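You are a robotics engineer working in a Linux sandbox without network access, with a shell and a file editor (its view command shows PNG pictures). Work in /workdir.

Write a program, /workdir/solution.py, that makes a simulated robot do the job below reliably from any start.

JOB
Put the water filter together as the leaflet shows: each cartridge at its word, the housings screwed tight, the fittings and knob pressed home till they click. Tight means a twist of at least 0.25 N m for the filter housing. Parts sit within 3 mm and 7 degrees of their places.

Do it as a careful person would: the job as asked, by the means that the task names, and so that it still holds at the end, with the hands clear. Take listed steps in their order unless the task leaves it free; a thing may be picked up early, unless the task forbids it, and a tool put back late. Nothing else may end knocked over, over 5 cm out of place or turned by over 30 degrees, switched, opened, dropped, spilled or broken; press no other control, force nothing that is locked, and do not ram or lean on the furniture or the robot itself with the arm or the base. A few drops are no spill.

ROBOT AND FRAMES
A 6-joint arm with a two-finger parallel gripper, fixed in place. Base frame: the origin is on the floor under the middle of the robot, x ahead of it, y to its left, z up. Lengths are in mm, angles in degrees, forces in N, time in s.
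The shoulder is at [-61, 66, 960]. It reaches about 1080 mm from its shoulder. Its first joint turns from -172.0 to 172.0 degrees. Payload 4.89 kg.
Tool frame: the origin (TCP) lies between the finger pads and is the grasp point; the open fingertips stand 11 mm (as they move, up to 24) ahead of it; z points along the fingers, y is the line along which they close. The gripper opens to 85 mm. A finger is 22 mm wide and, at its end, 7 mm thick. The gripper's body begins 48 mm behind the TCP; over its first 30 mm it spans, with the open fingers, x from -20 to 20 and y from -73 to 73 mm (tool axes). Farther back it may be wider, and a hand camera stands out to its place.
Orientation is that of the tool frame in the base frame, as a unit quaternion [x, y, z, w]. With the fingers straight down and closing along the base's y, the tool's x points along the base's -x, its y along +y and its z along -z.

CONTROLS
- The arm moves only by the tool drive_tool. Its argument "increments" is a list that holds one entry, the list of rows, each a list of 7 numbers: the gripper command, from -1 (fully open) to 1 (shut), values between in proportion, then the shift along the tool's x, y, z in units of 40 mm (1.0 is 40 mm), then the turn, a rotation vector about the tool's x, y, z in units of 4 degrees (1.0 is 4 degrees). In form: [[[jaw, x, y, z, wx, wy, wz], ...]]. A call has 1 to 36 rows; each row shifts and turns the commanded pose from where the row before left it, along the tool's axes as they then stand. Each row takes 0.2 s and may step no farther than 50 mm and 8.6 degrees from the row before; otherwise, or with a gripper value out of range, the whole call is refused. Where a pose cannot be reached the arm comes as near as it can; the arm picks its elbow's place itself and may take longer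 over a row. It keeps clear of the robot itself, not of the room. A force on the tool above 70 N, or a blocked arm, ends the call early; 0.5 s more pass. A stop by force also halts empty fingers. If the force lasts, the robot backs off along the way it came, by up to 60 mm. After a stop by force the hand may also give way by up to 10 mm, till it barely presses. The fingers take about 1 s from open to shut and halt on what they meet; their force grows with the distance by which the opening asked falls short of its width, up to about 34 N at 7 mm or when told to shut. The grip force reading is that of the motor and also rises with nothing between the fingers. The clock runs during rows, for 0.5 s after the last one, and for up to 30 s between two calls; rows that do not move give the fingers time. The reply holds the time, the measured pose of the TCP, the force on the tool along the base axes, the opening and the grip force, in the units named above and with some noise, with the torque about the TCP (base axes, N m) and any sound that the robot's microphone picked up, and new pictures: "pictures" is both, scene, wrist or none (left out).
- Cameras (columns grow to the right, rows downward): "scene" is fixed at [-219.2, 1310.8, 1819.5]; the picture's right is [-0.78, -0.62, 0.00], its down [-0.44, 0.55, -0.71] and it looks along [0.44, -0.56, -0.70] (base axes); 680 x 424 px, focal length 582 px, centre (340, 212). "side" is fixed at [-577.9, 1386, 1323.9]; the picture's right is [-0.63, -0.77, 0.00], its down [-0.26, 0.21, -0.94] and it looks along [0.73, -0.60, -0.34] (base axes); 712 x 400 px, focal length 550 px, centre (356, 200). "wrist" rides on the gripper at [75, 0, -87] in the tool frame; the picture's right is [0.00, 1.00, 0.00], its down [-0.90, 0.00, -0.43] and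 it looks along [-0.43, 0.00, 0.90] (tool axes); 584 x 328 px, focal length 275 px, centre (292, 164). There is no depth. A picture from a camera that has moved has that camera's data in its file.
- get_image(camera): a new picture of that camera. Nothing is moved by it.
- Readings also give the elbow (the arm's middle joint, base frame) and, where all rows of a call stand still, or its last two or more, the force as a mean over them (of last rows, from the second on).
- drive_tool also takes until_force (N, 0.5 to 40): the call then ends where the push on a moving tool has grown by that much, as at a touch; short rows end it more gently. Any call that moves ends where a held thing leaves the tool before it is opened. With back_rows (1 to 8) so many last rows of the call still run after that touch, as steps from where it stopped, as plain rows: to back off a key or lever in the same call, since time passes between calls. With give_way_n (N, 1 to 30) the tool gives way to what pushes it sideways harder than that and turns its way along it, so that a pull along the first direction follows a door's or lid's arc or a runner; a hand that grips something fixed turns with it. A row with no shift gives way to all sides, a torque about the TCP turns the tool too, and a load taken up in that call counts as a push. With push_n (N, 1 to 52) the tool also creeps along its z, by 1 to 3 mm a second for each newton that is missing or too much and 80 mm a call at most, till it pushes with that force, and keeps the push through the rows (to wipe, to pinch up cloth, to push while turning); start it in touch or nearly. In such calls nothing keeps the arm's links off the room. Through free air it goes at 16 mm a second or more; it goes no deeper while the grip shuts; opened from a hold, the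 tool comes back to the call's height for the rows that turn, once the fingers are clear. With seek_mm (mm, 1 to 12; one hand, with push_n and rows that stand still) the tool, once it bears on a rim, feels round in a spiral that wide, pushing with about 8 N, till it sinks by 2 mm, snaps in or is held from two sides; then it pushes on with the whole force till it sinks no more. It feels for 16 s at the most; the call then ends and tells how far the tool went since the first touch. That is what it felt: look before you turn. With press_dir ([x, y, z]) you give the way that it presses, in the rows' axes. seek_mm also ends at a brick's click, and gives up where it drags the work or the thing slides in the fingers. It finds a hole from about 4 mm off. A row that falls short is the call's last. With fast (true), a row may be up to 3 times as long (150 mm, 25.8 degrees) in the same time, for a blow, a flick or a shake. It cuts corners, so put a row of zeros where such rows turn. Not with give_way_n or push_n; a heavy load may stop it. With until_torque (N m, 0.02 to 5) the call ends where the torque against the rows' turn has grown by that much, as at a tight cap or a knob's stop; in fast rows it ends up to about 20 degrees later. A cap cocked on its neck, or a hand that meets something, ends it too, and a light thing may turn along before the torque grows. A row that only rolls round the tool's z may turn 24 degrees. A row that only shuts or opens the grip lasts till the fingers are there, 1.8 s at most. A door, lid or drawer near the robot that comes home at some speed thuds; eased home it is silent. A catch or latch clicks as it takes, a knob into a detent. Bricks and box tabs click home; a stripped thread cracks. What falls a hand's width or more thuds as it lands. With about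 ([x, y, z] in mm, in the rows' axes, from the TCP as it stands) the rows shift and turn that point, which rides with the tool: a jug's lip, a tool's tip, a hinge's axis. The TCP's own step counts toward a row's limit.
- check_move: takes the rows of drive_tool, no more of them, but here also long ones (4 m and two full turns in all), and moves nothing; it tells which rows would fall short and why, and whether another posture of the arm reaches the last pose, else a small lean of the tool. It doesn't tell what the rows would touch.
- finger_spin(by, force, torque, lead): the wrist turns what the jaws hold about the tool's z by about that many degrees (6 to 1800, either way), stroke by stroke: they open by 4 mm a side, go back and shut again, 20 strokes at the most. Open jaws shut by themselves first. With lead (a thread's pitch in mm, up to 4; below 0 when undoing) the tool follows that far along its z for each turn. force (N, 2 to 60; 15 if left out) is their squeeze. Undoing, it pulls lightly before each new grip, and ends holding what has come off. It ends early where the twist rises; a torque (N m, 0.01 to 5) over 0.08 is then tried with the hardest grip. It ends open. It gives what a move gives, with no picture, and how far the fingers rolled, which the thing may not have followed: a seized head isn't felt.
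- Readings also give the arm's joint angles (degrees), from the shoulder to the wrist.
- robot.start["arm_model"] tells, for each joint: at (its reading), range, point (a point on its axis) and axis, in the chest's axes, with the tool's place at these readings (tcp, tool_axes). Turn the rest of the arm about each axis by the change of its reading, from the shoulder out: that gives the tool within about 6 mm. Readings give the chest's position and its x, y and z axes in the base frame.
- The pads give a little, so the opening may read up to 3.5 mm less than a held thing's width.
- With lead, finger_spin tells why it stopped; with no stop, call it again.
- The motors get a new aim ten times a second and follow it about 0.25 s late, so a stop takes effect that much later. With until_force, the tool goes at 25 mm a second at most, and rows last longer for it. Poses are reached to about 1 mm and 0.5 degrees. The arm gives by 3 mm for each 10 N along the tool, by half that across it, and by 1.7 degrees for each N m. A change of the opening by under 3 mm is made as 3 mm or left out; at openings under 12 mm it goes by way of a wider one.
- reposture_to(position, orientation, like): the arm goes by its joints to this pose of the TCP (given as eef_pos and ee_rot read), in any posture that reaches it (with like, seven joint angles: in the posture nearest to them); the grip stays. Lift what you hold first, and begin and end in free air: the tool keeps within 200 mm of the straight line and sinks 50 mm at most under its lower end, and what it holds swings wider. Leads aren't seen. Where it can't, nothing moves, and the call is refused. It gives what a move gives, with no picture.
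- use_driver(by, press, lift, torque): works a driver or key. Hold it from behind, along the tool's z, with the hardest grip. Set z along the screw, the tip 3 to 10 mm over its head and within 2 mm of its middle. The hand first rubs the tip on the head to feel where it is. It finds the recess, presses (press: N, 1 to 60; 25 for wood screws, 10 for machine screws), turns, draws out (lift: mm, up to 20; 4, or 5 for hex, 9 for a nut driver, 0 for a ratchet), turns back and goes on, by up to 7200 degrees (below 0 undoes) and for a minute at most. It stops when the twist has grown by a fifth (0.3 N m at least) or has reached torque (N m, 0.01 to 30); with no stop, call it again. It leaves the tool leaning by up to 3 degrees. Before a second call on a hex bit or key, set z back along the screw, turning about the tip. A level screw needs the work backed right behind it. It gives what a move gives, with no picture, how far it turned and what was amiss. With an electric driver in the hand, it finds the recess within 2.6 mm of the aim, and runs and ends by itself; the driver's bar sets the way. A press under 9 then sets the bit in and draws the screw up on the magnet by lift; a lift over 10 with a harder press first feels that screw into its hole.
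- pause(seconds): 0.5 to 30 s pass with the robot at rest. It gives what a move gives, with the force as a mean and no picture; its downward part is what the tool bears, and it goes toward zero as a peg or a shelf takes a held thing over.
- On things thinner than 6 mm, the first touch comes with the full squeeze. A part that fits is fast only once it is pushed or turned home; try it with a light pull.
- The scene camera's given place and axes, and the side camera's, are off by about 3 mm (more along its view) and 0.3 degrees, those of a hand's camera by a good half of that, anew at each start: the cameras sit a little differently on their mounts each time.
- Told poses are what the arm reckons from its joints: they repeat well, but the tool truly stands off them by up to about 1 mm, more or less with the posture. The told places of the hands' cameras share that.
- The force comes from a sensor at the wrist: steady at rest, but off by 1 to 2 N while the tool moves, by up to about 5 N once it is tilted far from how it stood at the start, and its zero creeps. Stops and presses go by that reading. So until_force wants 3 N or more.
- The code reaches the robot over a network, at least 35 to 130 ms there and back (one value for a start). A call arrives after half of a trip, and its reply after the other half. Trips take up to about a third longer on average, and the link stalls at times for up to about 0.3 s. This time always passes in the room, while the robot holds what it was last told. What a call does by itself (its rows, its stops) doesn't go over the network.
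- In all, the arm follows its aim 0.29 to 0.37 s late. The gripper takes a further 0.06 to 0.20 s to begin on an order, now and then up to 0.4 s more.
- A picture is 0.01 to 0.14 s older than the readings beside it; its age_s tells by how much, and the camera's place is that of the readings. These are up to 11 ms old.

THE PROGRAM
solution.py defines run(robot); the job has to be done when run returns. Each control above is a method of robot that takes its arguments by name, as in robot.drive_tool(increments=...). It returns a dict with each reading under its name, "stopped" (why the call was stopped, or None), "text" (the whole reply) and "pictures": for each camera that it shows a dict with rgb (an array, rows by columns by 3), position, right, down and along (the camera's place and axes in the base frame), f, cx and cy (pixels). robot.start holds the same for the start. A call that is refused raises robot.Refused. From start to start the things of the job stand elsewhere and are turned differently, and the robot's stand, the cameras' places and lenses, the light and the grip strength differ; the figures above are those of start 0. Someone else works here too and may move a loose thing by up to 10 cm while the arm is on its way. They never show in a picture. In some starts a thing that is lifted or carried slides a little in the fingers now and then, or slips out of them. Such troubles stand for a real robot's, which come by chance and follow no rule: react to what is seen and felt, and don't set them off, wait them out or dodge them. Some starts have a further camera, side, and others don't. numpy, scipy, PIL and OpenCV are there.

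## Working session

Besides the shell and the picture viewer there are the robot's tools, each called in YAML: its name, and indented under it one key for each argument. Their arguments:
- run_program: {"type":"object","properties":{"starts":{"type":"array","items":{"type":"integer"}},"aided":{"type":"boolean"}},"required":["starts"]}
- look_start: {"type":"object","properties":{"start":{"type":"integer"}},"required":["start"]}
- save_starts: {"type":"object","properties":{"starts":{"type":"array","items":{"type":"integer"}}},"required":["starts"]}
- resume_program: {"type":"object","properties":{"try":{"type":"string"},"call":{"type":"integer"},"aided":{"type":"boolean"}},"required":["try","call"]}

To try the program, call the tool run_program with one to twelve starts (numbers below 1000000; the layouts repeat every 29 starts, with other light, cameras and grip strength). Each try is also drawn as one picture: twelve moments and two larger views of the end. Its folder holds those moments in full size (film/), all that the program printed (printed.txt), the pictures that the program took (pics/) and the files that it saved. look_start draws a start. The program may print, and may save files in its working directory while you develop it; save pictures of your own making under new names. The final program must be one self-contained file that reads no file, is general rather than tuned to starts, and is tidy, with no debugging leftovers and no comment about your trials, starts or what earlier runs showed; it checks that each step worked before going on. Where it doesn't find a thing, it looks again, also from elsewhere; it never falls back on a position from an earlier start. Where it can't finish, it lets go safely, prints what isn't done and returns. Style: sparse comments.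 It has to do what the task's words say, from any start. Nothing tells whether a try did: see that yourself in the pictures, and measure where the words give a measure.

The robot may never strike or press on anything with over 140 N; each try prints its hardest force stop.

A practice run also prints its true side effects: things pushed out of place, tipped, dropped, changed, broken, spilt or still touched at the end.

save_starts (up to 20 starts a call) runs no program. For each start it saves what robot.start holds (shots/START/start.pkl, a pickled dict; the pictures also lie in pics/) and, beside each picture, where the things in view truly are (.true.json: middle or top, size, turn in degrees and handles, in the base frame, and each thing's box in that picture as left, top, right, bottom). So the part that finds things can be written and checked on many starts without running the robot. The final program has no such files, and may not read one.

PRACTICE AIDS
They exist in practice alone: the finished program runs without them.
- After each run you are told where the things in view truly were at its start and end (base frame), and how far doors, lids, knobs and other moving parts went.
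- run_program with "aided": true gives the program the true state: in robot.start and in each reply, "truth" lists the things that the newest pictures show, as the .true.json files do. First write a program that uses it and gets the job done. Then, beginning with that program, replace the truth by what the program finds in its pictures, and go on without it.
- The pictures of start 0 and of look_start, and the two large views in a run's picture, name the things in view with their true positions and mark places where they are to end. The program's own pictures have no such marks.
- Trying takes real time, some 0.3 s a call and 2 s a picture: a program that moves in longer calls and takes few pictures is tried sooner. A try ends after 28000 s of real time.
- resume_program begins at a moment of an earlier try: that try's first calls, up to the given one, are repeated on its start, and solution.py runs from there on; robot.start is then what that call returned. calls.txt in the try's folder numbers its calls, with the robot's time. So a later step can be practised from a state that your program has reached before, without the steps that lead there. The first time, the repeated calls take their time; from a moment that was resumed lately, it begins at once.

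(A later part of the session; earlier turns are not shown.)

View /tmp/v.png

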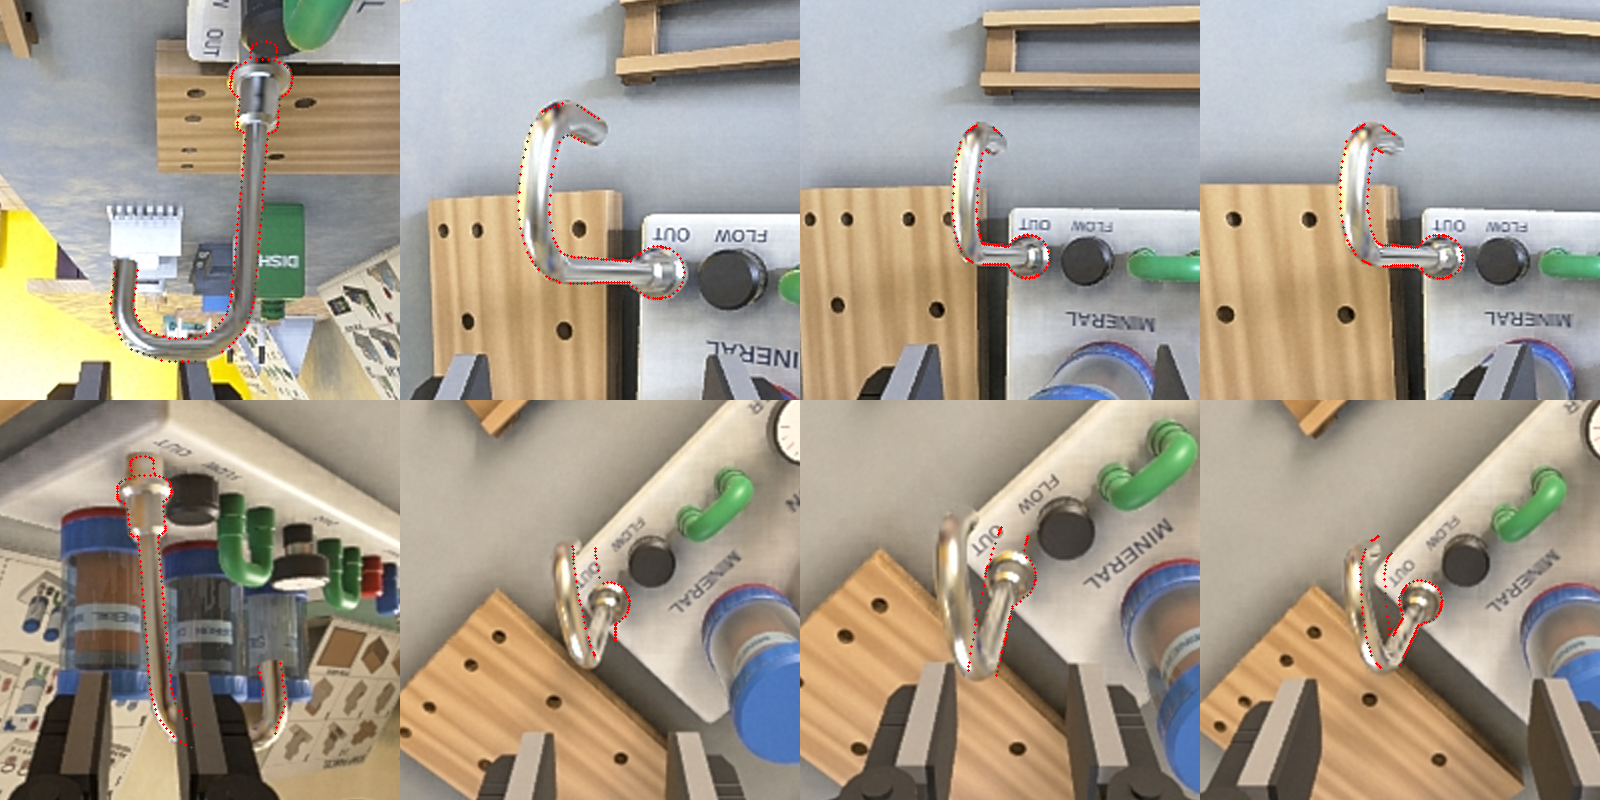

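```bash
cd /workdir; wc -l src/*.py dev/dbg.py; cat src/j_job.py
```

```text
   222 src/a_geom.py
    91 src/b_hand.py
   247 src/c_view.py
   141 src/d_arm.py
   141 src/e_parts.py
   293 src/f_find.py
   181 src/g_space.py
   187 src/h_plan.py
   245 src/i_bench.py
   487 src/j_job.py
    31 dev/dbg.py
  2266 total


# ---------------------------------------------------------------- the job

SEARCH = ((0, 0), (3, 0), (-3, 0), (0, 2.8), (0, -2.8), (0, 0), (6, 0), (-6, 0), (9, 0), (-9, 0))
TIGHT_TWIST = .3


def pinch(kind, held):
    """The point of the tool's frame about which a held part can pivot between the pads."""
    points = apply(held, kind.points)
    between_pads = points[(np.abs(points[:, 0]) < 11.5) & (np.abs(points[:, 2] - 4) < 20.5)]
    if not len(between_pads):
        return 14 * Z
    spread = np.abs(between_pads[:, 1])
    return between_pads[spread > spread.max() - 1].mean(0) * [1, 0, 1]


def sight_load(kind, held, view, others=()):
    """A held part's pose in the tool's frame, as a view shows it; it may have slid between the pads."""
    closing, pivot = view.tool[:3, 1], apply(view.tool, pinch(kind, held))
    ray = unit(pivot - view.eye)
    cross = np.cross(ray, closing)
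    firm = weights(np.column_stack([ray, closing, cross]), (60, 20, 4), (4e3, 2e4, 4e3))

    def fitted(T):
        T = fit(kind.solid, T, [view], (2.5, 2, 1.5, 1.5), others, (T, pivot, firm))
        share, length = match(kind.solid, T, view, others)
        return share * min(length, 40) / 40, T

    share, T = fitted(view.tool @ held)
    # A slide along the line of sight doesn't show, so it is taken to be downward.
    way = unit(Z - closing * closing[2])
    way = way if abs(way @ cross) > .45 else cross
    pads = frame(np.column_stack([way, np.cross(closing, way), closing]), pivot)
    turns, play = (np.arange(-20, 21, 1.), (-3, -1.5, 0, 1.5, 3)) if kind.radius > 27 else ((0,), (0,))
    slid = scan(kind.solid, view.tool @ held, [view], slides(pads, np.arange(-14, 14.1, .8), play, turns), others)
    slid_share, slid = fitted(fitted(slid)[1])
    note('load', kind.name, round(share, 2), delta(view.tool @ held, T, view.tool), 'slid', round(slid_share, 2), delta(view.tool @ held, slid, view.tool), 'SLID' * (slid_share > max(1.2 * share + .04, .25)))  #dbg
    if slid_share > max(1.2 * share + .04, .25):
        T = slid
    elif share < .15:
        return held
    return inv(view.tool) @ T


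def leanings(T, turns):
    """Moves that turn a part about its stem and let it lean as far as a port allows."""
    x, y = (a.ravel() for a in np.mgrid[-7:7.1:.7, -7:7.1:.7])
    leans = Rotation.from_rotvec(np.column_stack([x, y, 0 * x])[np.hypot(x, y) < 7.3], degrees=True).as_matrix()
    pivot = T @ shift(0, 0, 8)
    return (pivot @ frame(leans)[:, None] @ spin(turns) @ inv(pivot)).reshape(-1, 4, 4)


@functools.cache
def presses(kind):
    """Tool poses in a part's frame that bear on it from above."""
    if kind is SPOUT:
        corner = shift(11, 0, -tip_reach(8.8))
        grips = [(spin(way) @ frame(turn(Y, tilt) @ DOWN, (-1.5, 0, 32.1)) @ corner @ spin(flip), 8.8, 0)
                 for way in (-30, 0, 30, 60, 120, 180) for tilt in (45, 52, 60) for flip in (0, 180)]
        return Grips([grip for grip in grips if takes(kind.solid, moved(grip[0], 2 * Z), grip[1])])
    grips = fan(kind.points[:, 2].max() * Z, Y, -Z, 50.5 if kind is SEAL else 0, (.5,), tilts=(0,))
    return Grips([(S @ G, *rest) for S in spin(np.arange(0, 180, 15)) for G, *rest in grips])


class Job(Bench):
    def __init__(self, robot):
        super().__init__(robot)
        self.steps = leaflet_steps()

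    def misfit(self, part, site):
        """How a part stands off its site: sideways, upward, tilted and turned."""
        T = inv(self.base.T @ site.home) @ part.T
        repeat = 360 if part.kind.marked else part.kind.repeat
        turned = wrap(heading(T[:3, 0]) * 360 / repeat) * repeat / 360 if repeat else 0
        return np.hypot(*T[:2, 3]), T[2, 3], angle(T[:3, 2], Z), turned

    def sits(self, part, site):
        aside, above, tilt, turned = self.misfit(part, site)
        high = {SEAL: 19, HOUSING: 3.5}.get(part.kind, 4.5 if part.kind in CARTRIDGES else 8)
        return (aside < 4 and above < high and tilt < (20 if part.kind is SEAL else 10)
                and abs(turned) < (20 if part.kind is SPOUT else 4.5))

    def on_base(self, part):
        x, y, z = apply(inv(self.base.T) @ part.T, part.kind.points).T
        return np.any((np.abs(x) < 142) & (np.abs(y) < 64) & (z > DECK - 3))

    def planner(self, part, *without):
        return Planner(self.space(part, *without), part, self.extent)

    def fail(self, pose):
        self.failures.append(pose)
        raise Changed

    def choose(self, site):
        """The next thing to do for a site, or None."""
        for part in self.loose:
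            if part.kind.fans and part.kind is not site.kind and self.on_base(part):
                if move := self.planner(part).aside():
                    return functools.partial(self.carry, part, move, site)
        if not any(part.kind is site.kind for part in self.loose) and not self.seek(site.kind):
            raise Stuck(f'no {site.kind.name} was found')
        parts = sorted((part for part in self.loose if part.kind is site.kind), key=lambda part: (
            not self.on_base(part), np.linalg.norm(part.place - apply(self.base.T, site.home[:3, 3]))))
        for part in parts:
            if move := self.planner(part).home(site, self.base.T):
                return functools.partial(self.carry, part, move, site)
        for part, other in itertools.product(parts, self.loose):
            gap = np.linalg.norm(other.place - part.place) - other.kind.radius - part.kind.radius
            if other is not part and other.kind.fans and gap < 70 and self.planner(part, other).home(site, self.base.T):
                if move := self.planner(other).aside():
                    return functools.partial(self.carry, other, move, site)
        for part in parts:
            if drag := self.planner(part).drag():
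                return functools.partial(self.drag, part, *drag)
        return None

    def sight_loose(self, part, views):
        """Refit a part to views on the way to it, and give up the plan if it isn't where it was."""
        planned = Thing(part.kind, part.T)
        if part.site is None:
            self.confirm(part, views)
        elif not self.sight_seated(part, part.site, views[-1]):
            self.check_seated(part, part.site, views[-1])
            part.site = None
            raise Changed
        if part.kind.marked and (T := read_dial(part.T, views[-1])) is not None:
            part.T = T
        if np.linalg.norm(part.place - planned.place) > 4 or apart(part.T, planned.T) > 7:
            raise Changed

    def drag(self, part, pose, way):
        """Slide a part over the bench under the shut fingertips."""
        arm, hold = self.arm, inv(part.T) @ pose
        view = self.travel(self.space(), backed(pose, 60), 0)
        if view is None:
            self.fail(pose)
        self.sight_loose(part, [view])
        arm.line(backed(part.T @ hold, -6), 4, loaded=True, until_force=5)
        arm.line(moved(arm.aim, way), 3, loaded=True, push_n=8)
        note('drag', part.kind.name, way, arm.reply['text'])  #dbg
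        arm.line(backed(arm.aim, 60), 12)
        self.failures.append(pose)
        self.lose(part, part.place + way)

    def pick(self, part, move):
        """Grip a part; its pose in the tool's frame."""
        arm, kind = self.arm, part.kind
        space, near = self.space(), standoff(kind, move.hold, move.width)
        views = []
        for back in (near + 60, near):
            pose = backed(part.T @ move.hold, back)
            if back > near and not space.free(pose, move.gape, SNUG)[0]:
                continue
            if views:
                arm.line(pose, 20, look=True)
            views.append(self.view() if views else self.travel(space, pose, move.gape))
            if views[-1] is None:
                self.fail(part.T @ move.hold)
            self.sight_loose(part, views if part.slack > .1 else views[-1:])
        pose = part.T @ move.hold
        arm.line(pose, 5, until_force=6)
        short = np.linalg.norm(arm.pose[:3, 3] - pose[:3, 3])
        if short < 3.5:
            if arm.stopped:
                arm.line(moved(arm.aim, 1.2 * Z))
            arm.grip(0, look=True, loaded=True)
        note('pick', kind.name, 'short', round(short, 1), arm.stopped, 'opening', arm.opening, move.width, 'F', arm.force)  #dbg
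        if short >= 3.5 or not -4.5 < arm.opening - move.width < 3.5:
            arm.grip(move.gape)
            arm.line(backed(arm.aim, near), 10)
            self.failures.append(pose)
            self.lose(part, part.place)
        view, held, part.site = self.view(), inv(arm.pose) @ part.T, None
        held[1, 3] = inv(move.hold)[1, 3]
        T = view.tool @ held
        prior = level(T, apply(view.tool, 14 * Z), max(part.slack, .1))
        prior[2][:] += weights(np.eye(3), (5, 5, 5), (3e3, 3e3, 3e3))
        others = screens(self.things(part), part)
        seen = fit(kind.solid, T, [view], (3, 2.5, 2, 1.5, 1.5), others, prior)
        share = support(Thing(kind, seen), [view], others)
        note('held', round(share, 2), delta(T, seen, view.tool))  #dbg
        return inv(view.tool) @ seen if share > .25 else held

    def carrying(self, part, width):
        """Make sure that the part is still in the hand."""
        arm = self.arm
        if arm.opening < width - 4.5 or 'left the tool' in (arm.stopped or ''):
            note('dropped', arm.stopped, arm.opening, arm.heard)  #dbg
            near = arm.pose[:3, 3]
            arm.grip(max(width + 10, 30))
            self.lose(part, near)

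    def bring(self, part, held, width, target):
        """Carry the part to the pose target; a view from there, or None if there is no way."""
        space, pose = self.space(part), target @ inv(held)
        path = self.path(space, pose, width, apply(held, part.kind.solid.skin(7)))
        if path is None or not space.free(pose, width, TIGHT)[0]:
            return None
        arrived = self.arm.follow(path, look=True)
        self.carrying(part, width)
        note('bring', arrived, len(path), self.arm.stopped, self.arm.opening)  #dbg
        return self.view() if arrived else None

    def lower(self, pose, width, part):
        """Go down to a pose, or till something is touched."""
        arm = self.arm
        slow = moved(pose, 18 * Z)
        steps = [*between(arm.aim, slow, 5)] if arm.aim[2, 3] > slow[2, 3] else []
        arm.follow(steps + [*between(steps[-1] if steps else arm.aim, pose, 2.2)], loaded=True, until_force=5.5)
        self.carrying(part, width)

    def let_go(self, part, held):
        """Open, draw back, and take a view of the part."""
        arm = self.arm
        width = arm.opening + 6.5
        arm.grip(width, loaded=True)
        near = standoff(part.kind, inv(held), width)
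        far = backed(arm.aim, near + 50)
        steps = [arm.aim, *between(arm.aim, backed(arm.aim, near), 9)]
        if self.space(part).free(far, width, SNUG)[0]:
            steps += [*between(steps[-1], far, 25)]
        arm.follow(steps, look=True)
        return self.view()

    def lay(self, part, held, width, target):
        """Put a held part down on the bench."""
        view = self.bring(part, held, width, moved(target, 15 * Z))
        if view:
            held = sight_load(part.kind, held, view)
            self.lower(moved(target, -2 * Z) @ inv(held), width, part)
        else:
            self.lower(moved(self.arm.aim, (TABLE - self.arm.aim[2, 3]) * Z), width, part)
        part.T = self.arm.pose @ held
        view = self.let_go(part, held)
        resting = at_rest(part, self.frame)
        part.T, part.slack, part.doubts = (resting or part).T, .01 if resting else 3, 0
        self.confirm(part, [view])

    def enter(self, part, width, home, drop):
        """Lower a held part towards the tool pose home, feeling its way down a chamfer. Whether it went in."""
        arm, free = self.arm, self.arm.force
        for _ in range(5):
            self.lower(moved(home, (drop - 3.5) * Z), width, part)
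            height = arm.pose[2, 3] - home[2, 3]
            if height < drop + 3.5:
                note('in', round(height, 1), arm.stopped, arm.force - free, arm.heard)  #dbg
                return True
            arm.follow([moved(arm.aim, -3.2 * Z)] * 3, loaded=True)
            push, sunk = (arm.force - free) * [1, 1, 0], height - (arm.pose[2, 3] - home[2, 3])
            note('feel', round(height, 1), 'sunk', round(sunk, 1), arm.force - free)  #dbg
            if np.linalg.norm(push) < 2 and sunk < 1:
                break
            home = moved(home, unit(push) * min(np.linalg.norm(push) / 3, 1.1))
            arm.line(moved(home, (height - sunk - 1) * Z), loaded=True)
        return False

    def insert(self, part, held, move, site):
        """Bring a held part down into its site; its pose in the hand then, or None if it won't go."""
        arm, kind, width = self.arm, part.kind, move.width
        local, spot = inv(self.base.T) @ move.target, site.home[:3, 3]
        view = self.bring(part, held, width, moved(move.target, (site.mouth + 14) * Z))
        for along, aside in SEARCH:
            if view is None:
                return None
            held = sight_load(kind, held, view)
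            base = self.sight_base(view, spot, [(kind.solid, view.tool @ held)])
            if base is None:
                self.base_lost = True
                return None
            home = base @ local @ inv(held)
            if not self.space(part).free(moved(home, (site.drop + 3) * Z), width + 5, TIGHT, 0)[0]:
                note('no room')  #dbg
                return None
            sideways = unit(home[:3, 1] * [1, 1, 0])
            home = moved(home, aside * sideways + along * np.cross(sideways, Z))
            note('insert', kind.name, along, aside)  #dbg
            arm.line(moved(home, (site.mouth + 6) * Z), 10)
            if self.enter(part, width, home, site.drop):
                return held
            arm.line(moved(arm.aim, max(home[2, 3] + site.mouth + 9 - arm.aim[2, 3], 7) * Z), 6, look=True, loaded=True)
            view = self.view()
        return None

    def sight_seated(self, part, site, view):
        """Refit a part that should be in its site; whether it shows there."""
        kind, others = part.kind, screens(self.things(part), part)
        base = self.sight_base(view, site.home[:3, 3], [(kind.solid, part.T)])
        base = self.base.T if base is None else base
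        T = frame(turn(Z, heading(part.T[:3, 0])), apply(base, site.home[:3, 3]))
        if kind is SPOUT:
            T = moved(T, Z)
            moves = leanings(T, np.arange(-15, 16, 3))
        else:
            moves = moved(np.eye(4), np.outer(np.arange(-1, min(site.mouth, 18), .7), Z))
        T = scan(kind.solid, T, [view], moves, others)
        firm = weights(np.eye(3), (40, 40, 40 if kind is SPOUT else 3), (1e4, 1e4, 30))
        T = fit(kind.solid, T, [view], (3, 2.5, 2, 1.5, 1.5), others, (T, T[:3, 3], firm))
        if kind.marked and (dial := read_dial(T, view)) is not None:
            T = dial
        share, length = match(kind.solid, T, view, others)
        note('seated', kind.name, round(share, 2), length, np.round(self.misfit(Thing(kind, self.base.T @ inv(base) @ T), site), 1))  #dbg
        if share < .25 or length < 20:
            return False
        part.T, part.slack, part.site = self.base.T @ inv(base) @ T, 1, site
        return True

    def check_seated(self, part, site, view):
        if not self.sight_seated(part, site, view):
            view = self.look_at(part.place, 200, facing=-self.frame[:3, 1], tilt=30)
            if not view or not self.sight_seated(part, site, view):
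                self.lose(part, part.place)

    def carry(self, part, move, site):
        note('CARRY', part.kind.name, self.local(part.T), 'to', self.local(move.target), 'seated' if move.seated else 'aside', 'cost', round(move.cost, 1), 'gape', move.gape, 'tilts', np.round([angle((T @ move.hold)[:3, 2], -Z) for T in (part.T, move.target)]))  #dbg
        held = self.pick(part, move)
        origin = self.arm.pose @ held
        if not move.seated:
            return self.lay(part, held, move.width, move.target)
        self.base_lost = False
        seated = self.insert(part, held, move, site)
        if seated is None:
            self.failures.append(move.target @ move.hold)
            self.lay(part, held, move.width, origin)
            if self.base_lost:
                self.refind_base(self.look_round(self.base.place, 340))
            return None
        part.T = self.arm.pose @ seated
        part.T = moved(part.T, -self.misfit(part, site)[1] * Z)
        return self.check_seated(part, site, self.let_go(part, seated))

    def press(self, part, site, forces):
        """Bear on a part from above till it clicks. The spout is held by its tube and set straight first."""
        arm, kind, grips = self.arm, part.kind, presses(part.kind)
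        spare, turned = (12, self.misfit(part, site)[3]) if kind is SPOUT else (0, 0)
        space, home = self.space(part), self.base.T @ site.home
        tiers = [(margins, spare, dislike) for margins, _, dislike in PLACE]
        holds = Holds(space, kind, home @ spin(turned), tiers, grips)
        costs = holds.costs + .1 * effort(arm.aim, holds.poses)
        if turned:
            costs += Holds(space, kind, home, tiers, grips).costs
        if not np.isfinite(costs.min()):
            raise Stuck(f'there is no room to press the {kind.name}')
        pose, width = holds.poses[costs.argmin()], grips.widths[0]
        view = self.travel(self.space(), backed(pose, 65), width + spare)
        if view is None:
            self.fail(pose)
        if self.sight_seated(part, site, view) and not self.sits(part, site):
            raise Changed
        pose, home = self.base.T @ site.home @ inv(home) @ pose, self.base.T @ site.home
        lift = (max(self.misfit(part, site)[1], 0) + 5) * Z
        arm.line(moved(pose, lift), 5 if spare else 20, **({'until_force': 6} if spare else {}))
        if spare:
            arm.grip(0, look=True, loaded=True)
            self.sight_seated(part, site, self.view())
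            lean = (apply(home, 38 * Z) - apply(part.T, 38 * Z)) * [1, 1, 0]
            pose = home @ spin(-self.misfit(part, site)[3]) @ inv(home) @ moved(pose, lean)
            arm.line(moved(pose, lift), loaded=True)
            part.T = home
        arm.heard.clear()
        for force in forces:
            arm.line(moved(pose, -(force / 2 + 4) * Z), 1.5, loaded=True, until_force=force)
            note('press', kind.name, force, np.round(arm.pose[:3, 3] - pose[:3, 3], 1), arm.stopped, arm.force, arm.heard)  #dbg
            if arm.heard:
                break
        clicked = bool(arm.heard) and 'pop' not in arm.heard[-1]
        above = moved(pose, lift)
        arm.follow([width + spare, *between(arm.aim, above, 6), *between(above, backed(above, 60), 12)], look=True)
        self.check_seated(part, site, self.view())
        return clicked

    def screw(self, part, site):
        """Turn a housing down its neck, stroke by stroke, till it is tight."""
        arm, width = self.arm, HOUSING.grips.widths[0]

        def pose(turned):
            top = apply(self.base.T @ site.home, (97.5 - 21 + tip_reach(width) - min(turned / 180, 6)) * Z)
            return frame(turn(Z, Posture(frame(DOWN, top)).angles[0] + 160) @ DOWN, top)

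        def stroke(degrees, step, **options):
            before = Posture(arm.pose).angles[3]
            rows = int(np.ceil(abs(degrees) / step))
            arm.follow([*(arm.aim @ spin(np.arange(1, rows + 1) * degrees / rows))], **options)
            return np.round(arm.reply['joint angles'][-1], 1), before

        view = self.travel(self.space(), backed(pose(0), 40), width + 14)
        if view is None:
            raise Changed
        if self.sight_seated(part, site, view) and not self.sits(part, site):
            raise Changed
        turned, tight = 0, False
        while not tight and turned < 1600:
            arm.line(pose(turned), 5, until_force=8)
            arm.follow([0, backed(arm.aim, -1.2)], loaded=True)
            zero, start = arm.moment[2], Posture(arm.pose).angles[3]
            if abs(arm.opening - width) > 4:
                break
            quick = np.clip(900 - turned, 0, 320)
            if quick:
                stroke(quick, 23, loaded=True, until_torque=.16)
            if not arm.stopped and quick < 320:
                stroke(320 - quick, 4, loaded=True, until_torque=TIGHT_TWIST)
            tight = bool(arm.stopped)
            if tight:
                note('stopped', arm.stopped, round(start - Posture(arm.pose).angles[3]), round(arm.moment[2] - zero, 2), arm.force, arm.heard)  #dbg
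                for _ in range(12):
                    if arm.moment[2] - zero > TIGHT_TWIST + .04 or Posture(arm.aim).angles[3] < -166:
                        break
                    stroke(3, 3, loaded=True)
                tight = arm.moment[2] - zero > TIGHT_TWIST
            done = start - Posture(arm.pose).angles[3]
            turned += done
            note('stroke', round(turned), round(arm.moment[2] - zero, 2), arm.force, arm.opening, arm.heard)  #dbg
            arm.grip(width + 11, loaded=True)
            if not tight:
                stroke(-done, 23)
        arm.grip(width + 11)
        arm.line(backed(arm.aim, 70), 15, look=True)
        site.home = moved(site.home, -6 * Z)
        self.check_seated(part, site, self.view())
        if not tight:
            site.home = moved(site.home, 6 * Z)
        return tight

    def finish(self, part, site):
        """Whether a part that sits in its site is now home."""
        if part.kind is HOUSING:
            return self.screw(part, site)
        if part.kind is SEAL and (self.misfit(part, site)[1] > 2.5 or self.misfit(part, site)[2] > 5):
            self.press(part, site, (7,))
        elif part.kind is LINK:
            self.press(part, site, (34,))
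        elif part.kind is not SEAL and part.kind not in CARTRIDGES:
            site.clicked = self.press(part, site, (26, 38, 46)) or site.clicked
            site.presses += 1
            if not site.clicked and site.presses < 3:
                return False
        aside, above, tilt, turned = self.misfit(part, site)
        return above < 3 and tilt < 7 and abs(turned) < 6

    def work_on(self, sites):
        """One move or one finishing touch for a step's open sites."""
        for site in sites:
            for part in self.loose:
                if part.kind is site.kind and self.sits(part, site):
                    if self.finish(part, site):
                        self.loose.remove(part)
                        self.fitted.append(site)
                        note('DONE', site.kind.name, self.arm.reply['t'])  #dbg
                        checkpoint(self)  #dbg
                    return
        for site in sites:
            if action := self.choose(site):
                action()
                return
        raise Stuck(f'the {sites[0].kind.name} lies where it cannot be gripped')

    def assemble(self):
        if self.base is None:  #dbg
            self.survey()  #dbg
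            checkpoint(self)  #dbg
            if STOP_AFTER_SURVEY: return  #dbg
        self.extent = [Thing(thing.kind, thing.T) for thing in self.things()]
        for step in self.steps:
            for _ in range(8 * len(step) + 4):
                if sites := [site for site in step if site not in self.fitted]:
                    with contextlib.suppress(Changed):
                        self.work_on(sites)
            for site in step:
                if site not in self.fitted:
                    raise Stuck(f'the {site.kind.name} did not go home')

    def withdraw(self):
        self.arm.line(moved(self.arm.aim, max(TABLE + 260 - self.arm.aim[2, 3], 20) * Z), 25)


def run(robot):
    job = Job(robot)
    restore(job)  #dbg
    try:
        job.assemble()
    except Stuck as reason:
        print('Stopped:', reason)
    job.withdraw()
    left = [site.kind.name for step in job.steps for site in step if site not in job.fitted]
    print('Not done: ' + ', '.join(left) if left else 'The water filter is assembled.')
```

```bash
cd /workdir; cat src/a_geom.py src/b_hand.py src/d_arm.py
```

```text
import contextlib
import functools
import itertools

import cv2
import numpy as np
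from scipy import linalg, ndimage
from scipy.spatial import ConvexHull
from scipy.spatial.transform import Rotation

X, Y, Z = np.eye(3)


# ---------------------------------------------------------------- geometry

def unit(v):
    v = np.asarray(v, float)
    return v / np.maximum(np.linalg.norm(v, axis=-1, keepdims=True), 1e-9)


def turn(axis, degrees):
    return Rotation.from_rotvec(np.multiply.outer(np.radians(degrees), axis)).as_matrix()


def frame(rot=np.eye(3), pos=(0, 0, 0)):
    shape = np.broadcast_shapes(np.shape(rot)[:-2], np.shape(pos)[:-1])
    T = np.zeros(shape + (4, 4))
    T[..., :3, :3], T[..., :3, 3], T[..., 3, 3] = rot, pos, 1
    return T


def shift(*pos):
    return frame(pos=np.ravel(pos))


def spin(degrees):
    return frame(turn(Z, degrees))


def moved(T, way):
    return frame(T[..., :3, :3], T[..., :3, 3] + way)


def inv(T):
    return np.linalg.inv(T)


def apply(T, points):
    points = np.asarray(points, float)
    if points.ndim == 1:
        return T[..., :3, :3] @ points + T[..., :3, 3]
    return points @ np.swapaxes(T[..., :3, :3], -1, -2) + T[..., None, :3, 3]


def angle(a, b):
    return np.degrees(np.arccos(np.clip(np.sum(unit(a) * unit(b), -1), -1, 1)))


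def apart(A, B):
    """The angle between the orientations of two poses."""
    return np.degrees(np.arccos(np.clip((np.sum(A[..., :3, :3] * B[..., :3, :3], (-1, -2)) - 1) / 2, -1, 1)))


def heading(v):
    return np.degrees(np.arctan2(v[..., 1], v[..., 0]))


def wrap(degrees):
    return (degrees + 180) % 360 - 180


def nudge(T, step, pivot):
    """T shifted by step[:3] and turned by step[3:] (radians) about pivot."""
    R = Rotation.from_rotvec(step[3:]).as_matrix()
    return frame(R, pivot + step[:3] - R @ pivot) @ T


def swing(a, b):
    """The smallest rotation that takes direction a to direction b."""
    return turn(unit(np.cross(a, b)), angle(a, b))


def across(axis):
    u = unit(np.cross(axis, X if abs(axis[0]) < .8 else Y))
    return u, np.cross(axis, u)


# ---------------------------------------------------------------- solid models

TONES = ['none', 'hand', 'red', 'green', 'blue', 'orange', 'wood', 'white', 'black',
         'grey', 'metal', 'glass', 'paper', 'hole']
TONE = {name: i for i, name in enumerate(TONES)}


def rod(a, b, r, tone, bore=0, ends=True):
    return [('rod', np.array(a, float), np.array(b, float), r, bore, TONE[tone], ends)]


def post(z0, z1, r, tone, bore=0, at=(0, 0)):
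    return rod((*at, z0), (*at, z1), r, tone, bore)


def pipe(path, r, tone):
    path = np.array(path, float)
    return [p for a, b in zip(path, path[1:])
            for p in rod(a - .1 * r * unit(b - a), b + .1 * r * unit(b - a), r, tone, ends=False)]


def bend(x, z, r, start, stop, n=4):
    a = np.radians(np.linspace(start, stop, n + 1))
    return [(x + r * np.cos(t), 0, z + r * np.sin(t)) for t in a]


def box(low, high, tone, T=np.eye(4), edges=True):
    low, high = np.array(low, float), np.array(high, float)
    return [('box', T @ shift((low + high) / 2), np.abs(high - low) / 2, TONE[tone], edges)]


class Solid:
    """A union of rods and boxes, with its possible outline and points on its surface."""

    def __init__(self, pieces, pitch=2.5):
        self.pieces, self.pitch = pieces, pitch
        rods = [p[1:] for p in pieces if p[0] == 'rod']
        boxes = [p[1:] for p in pieces if p[0] == 'box']
        self.a, self.b = (np.array([r[i] for r in rods]).reshape(-1, 3) for i in (0, 1))
        self.r, self.bore = (np.array([r[i] for r in rods], float) for i in (2, 3))
        self.length = np.linalg.norm(self.b - self.a, axis=1)
        self.axis = unit(self.b - self.a)
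        self.to_box = inv(np.array([b[0] for b in boxes]).reshape(-1, 4, 4))
        self.half = np.array([b[1] for b in boxes]).reshape(-1, 3)
        self.round = not boxes and not self.a[:, :2].any() and not self.b[:, :2].any()
        self.tone = np.array([r[4] for r in rods] + [b[2] for b in boxes] + [0])
        lines = []
        for k, (a, b, r, bore, _, ends) in enumerate(rods):
            u, v = across(self.axis[k])
            n = int(self.length[k] / pitch) + 1
            for side, t in itertools.product((-r, r), (np.arange(n) + .5) / n):
                lines.append((*(a + t * (b - a)), *self.axis[k], side, k))
            for end, radius in itertools.product((a, b) if ends else (), (r, bore) if bore else (r,)):
                for t in np.linspace(0, 2 * np.pi, int(2 * np.pi * radius / pitch) + 4, endpoint=False):
                    lines.append((*(end + radius * (u * np.cos(t) + v * np.sin(t))),
                                  *(v * np.cos(t) - u * np.sin(t)), 0, k))
        for k, (T, half, _, edges) in enumerate(boxes):
            for i, s, t in itertools.product(range(3) if edges else (), (-1, 1), (-1, 1)):
                n = int(half[i] / pitch / 1.5) + 1
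                for w in (np.arange(n) + .5) / n * 2 - 1:
                    lines.append((*apply(T, np.roll([w, s, t], i) * half), *T[:3, i], 0, len(rods) + k))
        lines = np.array(lines).reshape(-1, 8)
        self.spots, self.runs, self.limb = lines[:, :3], lines[:, 3:6], lines[:, 6]
        self.owner = lines[:, 7].astype(int)
        self.skins = {}

    def outline(self, eye):
        """Points that may lie on an outline as seen from eye."""
        ray = self.spots - eye
        ray -= self.runs * np.sum(ray * self.runs, 1, keepdims=True)
        sine = np.clip(np.abs(self.limb) / np.maximum(np.linalg.norm(ray, axis=1), 1e-6), 0, 1)
        ray = unit(ray)
        return (self.spots + np.cross(self.runs, ray) * (self.limb * np.sqrt(1 - sine ** 2))[:, None]
                - ray * (np.abs(self.limb) * sine)[:, None])

    def cast(self, eye, rays):
        """For each unit ray from eye: how far it goes and which piece it hits (-1 for none)."""
        hits = []
        with np.errstate(all='ignore'):
            if len(self.r):
                o = eye - self.a
                oz, dz = np.sum(o * self.axis, 1), rays @ self.axis.T + 1e-9
                qa, qb, qc = np.maximum(1 - dz ** 2, 1e-9), rays @ o.T - oz * dz, np.sum(o * o, 1) - oz ** 2
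                outer = np.sqrt(qb ** 2 - qa * (qc - self.r ** 2))
                inner = np.sqrt(qb ** 2 - qa * (qc - self.bore ** 2))
                s0, s1 = -oz / dz, (self.length - oz) / dz
                near = np.maximum((-qb - outer) / qa, np.minimum(s0, s1))
                far = np.minimum((-qb + outer) / qa, np.maximum(s0, s1))
                hollow = ((-qb - inner) / qa < near) & (near < (-qb + inner) / qa)
                near = np.where(hollow, (-qb + inner) / qa, near)
                hits.append(np.where((near < far) & (near > 0), near, np.inf))
            if len(self.half):
                o = apply(self.to_box, eye)
                d = np.einsum('kij,nj->nki', self.to_box[:, :3, :3], rays) + 1e-12
                s0, s1 = (-self.half - o) / d, (self.half - o) / d
                near, far = np.minimum(s0, s1).max(2), np.maximum(s0, s1).min(2)
                hits.append(np.where((near < far) & (near > 0), near, np.inf))
        hits = np.hstack(hits)
        depth = hits.min(1)
        return depth, np.where(np.isfinite(depth), hits.argmin(1), -1)

    def distance(self, points):
        """Signed distance of points from the solid."""
        out = []
        if len(self.r):
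            d = points[..., None, :] - self.a
            along = np.sum(d * self.axis, -1)
            radius = np.sqrt(np.maximum(np.sum(d * d, -1) - along ** 2, 0))
            side = np.maximum(radius - self.r, np.where(self.bore > 0, self.bore - radius, -1e3))
            out.append(np.stack([side, np.abs(along - self.length / 2) - self.length / 2, side * 0 - 1e3], -1))
        if len(self.half):
            local = np.einsum('kij,...j->...ki', self.to_box[:, :3, :3], points) + self.to_box[:, :3, 3]
            out.append(np.abs(local) - self.half)
        q = np.concatenate(out, -2)
        return (np.linalg.norm(np.maximum(q, 0), axis=-1) + np.minimum(q.max(-1), 0)).min(-1)

    def skin(self, gap):
        """Points on the surface, about gap apart."""
        if gap not in self.skins:
            def steps(a, b):
                return np.linspace(a, b, int(np.ceil(abs(b - a) / gap)) + 1)
            points = []
            for a, axis, length, r, bore in zip(self.a, self.axis, self.length, self.r, self.bore):
                u, v = across(axis)
                rings = [(z, r) for z in steps(0, length)]
                rings += [(z, s) for z in (0, length) for s in steps(bore, r)[:-1]]
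                for z, s in rings:
                    t = np.linspace(0, 2 * np.pi, 4 * int(np.pi * s / gap / 2 + 1), endpoint=False)[:, None]
                    points.append(a + z * axis + s * (u * np.cos(t) + v * np.sin(t)))
            for T, half in zip(inv(self.to_box), self.half):
                for i in range(3):
                    sides = [(-h, h) if i == j else steps(-h, h) for j, h in enumerate(half)]
                    points.append(apply(T, np.stack(np.meshgrid(*sides), -1).reshape(-1, 3)))
            self.skins[gap] = np.unique(np.vstack(points).round(2), axis=0)
        return self.skins[gap]


# ---------------------------------------------------------------- the hand

def tip_reach(width):
    """How far the fingertips stand ahead of the TCP."""
    return np.sqrt(57.5 ** 2 - (width / 2 - 5.5) ** 2) - 33


def bar(a, b, half_x, half_thick):
    a, b = np.array([0., *a]), np.array([0., *b])
    z = unit(b - a)
    return box((-half_x, -half_thick, 0), (half_x, half_thick, np.linalg.norm(b - a)), 'hand',
               frame(np.column_stack([X, np.cross(z, X), z]), a), edges=False)


@functools.cache
def finger_pieces(width):
    y, z = width / 2, tip_reach(width)
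    pieces = []
    for s in (-1, 1):
        pieces += box((-11, s * y, z - 37.5), (11, s * (y + 7.5), z), 'hand')
        pieces += box((-8, s * y, z - 37.5), (8, s * (y + 12), z - 6), 'hand', edges=False)
        pieces += bar((s * (y + 7), z - 36), (s * (y + 7), z - 50), 15, 7)
        pieces += bar((s * (y + 7), z - 44), (s * (y + 25), z - 50), 14, 7)
        pieces += bar((s * (y + 25), z - 44), (s * (57 + width / 9), -62 - width / 4.5), 15, 7)
        pieces += bar((s * (y + 7), z - 44), (s * 13, -75), 19.5, 7)
    return pieces


BODY = Solid(box((-20, -36, -100), (20, 36, -48), 'hand') + post(-200, -88, 39, 'hand')
             + post(-290, -200, 45, 'hand') + box((-55, -19, -120), (-20, 19, -80), 'hand')
             + box((-15, -20, -28), (15, 20, 2), 'hand', frame(turn(Y, -25.5), (75, 0, -87)))
             + box((38, -8, -125), (75, 8, -100), 'hand'), pitch=50)


@functools.cache
def fingers(width):
    return Solid(finger_pieces(width))


@functools.cache
def hand_points(width):
    """Points on the pads, on the knuckles and on the body."""
    pieces = finger_pieces(width)
    return (Solid(pieces[:2] + pieces[6:8], 50).skin(5.5), Solid(pieces[2:6] + pieces[8:], 50).skin(14),
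            BODY.skin(19))


TILTS = (0, 15, 30, 38, 45, 52, 60, 70, 80, 90, 105, 120, 135, 150)
BOTH_WAYS = TILTS + tuple(-tilt for tilt in TILTS[1:])
STEEP = (0, 15, -15, 30, -30, 45, -45)


def fan(centre, close, along, width, depths=(), dips=(), tilts=TILTS, cost=0):
    """Grips on a line of contact that runs along a direction, tilted from it about the closing axis.

    The pads take the centre of that line at one of depths behind their ends, or reach over it
    with a corner by one of dips.
    """
    grips = []
    for tilt, side in itertools.product(tilts, (1, -1)):
        y, z = side * close, turn(close, tilt) @ along
        R = np.column_stack([np.cross(y, z), y, z])
        u, _, w = along @ R
        spots = [(0, depth, depth) for depth in depths]
        for dip in dips if abs(u) > .4 else ():
            x = max(0, 11 - dip / (2 * abs(w) + 1e-9))
            spots.append((-np.sign(u * w) * x, (dip - abs(w) * (11 - x)) / abs(u), dip))
        grips += [(frame(R, centre - R @ (x, 0, tip_reach(width) - depth)), width, cost + 14 / bite)
                  for x, depth, bite in spots]
    return grips


def takes(solid, G, width):
    """Whether the open hand can come to grip G on a solid, and close, without meeting other parts of it."""
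    low, high = solid.skin(4).min(0) - 4, solid.skin(4).max(0) + 4
    for opening, backs, margin in ((width + 4, [0], 0), (width + 18, [0, 12, 28, 50], .8)):
        for points, least in zip(hand_points(round(opening)), (margin, 2, 4)):
            points = apply(G @ frame(pos=-np.outer(backs, Z)), points).reshape(-1, 3)
            points = points[np.all((points > low) & (points < high), 1)]
            if len(points) and solid.distance(points).min() < least:
                return False
    return True


class Grips:
    """Tool poses in a thing's frame, the widths they close to and their costs."""

    def __init__(self, grips):
        self.poses, self.widths, self.costs = (np.array(column) for column in zip(*grips))


# ---------------------------------------------------------------- the arm

HUB, MAST, MAST_HEAD = np.array([60., 0, 960]), np.array([-90., -177]), 1425
UPPER_ARM, FOREARM, SIDESTEP, WRIST, HAND = 425, 392, 134, 100, 242
LINK_GIRTH = 72
DOWN = np.diag([-1., 1, -1])
ROW_SHIFT, ROW_TURN = 47, 8.2


class Posture:
    """The elbow-up posture for tool poses T."""

    def __init__(self, T):
        self.T = T
        self.centre = T[..., :3, 3] - HAND * T[..., :3, 2]
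        w = self.centre - HUB
        rho = np.maximum(np.hypot(w[..., 0], w[..., 1]), SIDESTEP + 1)
        slew = heading(w) - np.degrees(np.arcsin(SIDESTEP / rho))
        R = turn(Z, slew)
        M = np.swapaxes(R, -1, -2) @ T[..., :3, :3] @ DOWN
        pitch = np.arctan2(M[..., 0, 2], M[..., 2, 2])
        self.angles = np.stack([slew, np.degrees(pitch), -np.degrees(np.arcsin(np.clip(M[..., 1, 2], -1, 1))),
                                np.degrees(np.arctan2(M[..., 1, 0], M[..., 1, 1]))], -1)
        self.out, self.side = R[..., 0], R[..., 1]
        self.run = np.sqrt(rho ** 2 - SIDESTEP ** 2) - WRIST * np.cos(pitch)
        self.rise = w[..., 2] + WRIST * np.sin(pitch)
        self.span = np.hypot(self.run, self.rise)

    def links(self):
        """Points along the forearm, then along the wrist."""
        span = np.clip(self.span, 60, UPPER_ARM + FOREARM)
        lift = np.arctan2(self.rise, self.run) + np.arccos(
            np.clip((UPPER_ARM ** 2 + span ** 2 - FOREARM ** 2) / (2 * UPPER_ARM * span), -1, 1))
        elbow = HUB + UPPER_ARM * (np.cos(lift)[..., None] * self.out + np.sin(lift)[..., None] * Z)
        end = HUB + self.run[..., None] * self.out + self.rise[..., None] * Z
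        knee = end + SIDESTEP * self.side
        points = [elbow + t * (end - elbow) for t in np.linspace(0, 1, 9)]
        points += [end + t * (knee - end) for t in (.33, .66, 1)]
        points += [knee + t * (self.centre - knee) for t in (-.2, .5, 1)]
        return np.stack(points + [self.centre - 20 * self.T[..., :3, 2]], -2)

    def possible(self):
        slew, pitch, yaw, roll = np.moveaxis(self.angles, -1, 0)
        parts = apply(self.T, [(0, 0, 0), (0, 0, -80), (70, 0, -100), (0, 0, -150)])
        links = self.links
        gap = np.linalg.norm(parts[..., None, :] - links[..., None, :9, :], axis=-1).min((-1, -2))
        points = np.concatenate([links, parts], -2)
        girth = np.where(np.isin(np.arange(points.shape[-2]), range(2, 6)), 72, 92) + 150 * (points[..., 2] > MAST_HEAD)
        from_mast = (np.linalg.norm(points[..., :2] - MAST, axis=-1) - girth).min(-1)
        return ((self.span < 808) & (self.span > 190) & (self.run > 140) & (np.abs(slew) < 125) & (gap > 118)
                & (from_mast > 0) & (pitch > -100) & (pitch < 85) & (np.abs(yaw) < 68) & (np.abs(roll) < 170))


def orientation(angles):
    slew, pitch, yaw, roll = np.moveaxis(angles, -1, 0)
    return turn(Z, slew) @ turn(Y, pitch) @ turn(X, yaw) @ turn(Z, roll) @ DOWN


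def between(A, B, step=ROW_SHIFT, twist=ROW_TURN, back=0):
    """Poses from after A to B. The point that lies back mm up the tool goes straight, and the
    wrist keeps within its joints' ranges."""
    a, b = Posture(A).angles, Posture(B).angles
    start, end = apply(A, -back * Z), apply(B, -back * Z)
    slight = Rotation.from_matrix(A[:3, :3].T @ B[:3, :3])
    n = 1
    while True:
        t = (np.arange(n + 1) / n)[:, None]
        if slight.magnitude() < .2 and abs(a[3] - b[3]) < 180:
            R = A[:3, :3] @ Rotation.from_rotvec(t * slight.as_rotvec()).as_matrix()
        else:
            R = orientation(a + t * (b - a))
        poses = frame(R, start + t * (end - start) + back * R[..., 2])
        worst = max(apart(poses[:-1], poses[1:]).max() / twist,
                    np.linalg.norm(np.diff(poses[:, :3, 3], axis=0), axis=1).max() / step)
        if worst <= 1:
            return poses[1:]
        n = max(n + 1, int(n * worst))


def backed(T, distance):
    return T @ shift(0, 0, -distance)


class Arm:
    """Drives the tool through poses and keeps track of where it has been told to be."""

    def __init__(self, robot):
        self.robot, self.heard = robot, []
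        self.read(robot.start)
        self.aim, self.jaws = self.pose.copy(), min(self.opening, 85)
        self.mount = inv(self.pose) @ camera_pose(robot.start['pictures']['wrist'])

    def read(self, reply):
        self.reply = reply
        self.pose = frame(Rotation.from_quat(reply['ee_rot']).as_matrix(), reply['eef_pos'])
        self.opening, self.stopped = reply['opening'], reply.get('stopped')
        self.force = np.array(reply.get('mean force', reply['ft_force']), float)
        self.moment = np.array(reply['moment'], float)
        self.heard += [line for line in reply.get('text', '').split('\n') if line.startswith('heard')]

    def follow(self, steps, look=False, loaded=False, **options):
        """Run through steps, each a pose or an opening of the jaws. False if that was cut short."""
        rows, aims, aim = [], [], self.aim
        for step in steps:
            if np.ndim(step):
                delta, aim = inv(aim) @ step, step
            else:
                delta, self.jaws = np.eye(4), float(np.clip(step, 0, 85))
            rows.append([1 - 2 * self.jaws / 85, *(delta[:3, 3] / 40).tolist(),
                         *(Rotation.from_matrix(delta[:3, :3]).as_rotvec(degrees=True) / 4).tolist()])
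            aims.append(aim)
        for first in range(0, len(rows), 36):
            last = min(first + 36, len(rows))
            shown = {'pictures': 'wrist'} if look and last == len(rows) else {}
            self.read(self.robot.drive_tool(increments=[rows[first:last]], **shown, **options))
            self.aim = aims[last - 1]
            off = inv(self.aim) @ self.pose
            lag, twist = off[:3, 3], Rotation.from_matrix(off[:3, :3]).as_rotvec()
            if self.stopped:
                self.aim = self.pose.copy()
                return False
            if loaded:
                continue
            if np.linalg.norm(lag) > 4 or np.linalg.norm(twist) > .05:
                self.aim = self.pose.copy()
                return False
            self.aim = self.aim @ frame(Rotation.from_rotvec(.25 * twist).as_matrix(), .25 * lag)
        return True

    def line(self, T, step=ROW_SHIFT, **options):
        return self.follow(list(between(self.aim, T, step)), **options)

    def grip(self, width, **options):
        return self.follow([width], **options)

    def view(self):
        picture = (self.reply.get('pictures') or {}).get('wrist')
        return View(picture or self.robot.get_image(camera='wrist')['pictures']['wrist'], self.mount, self.opening)
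```

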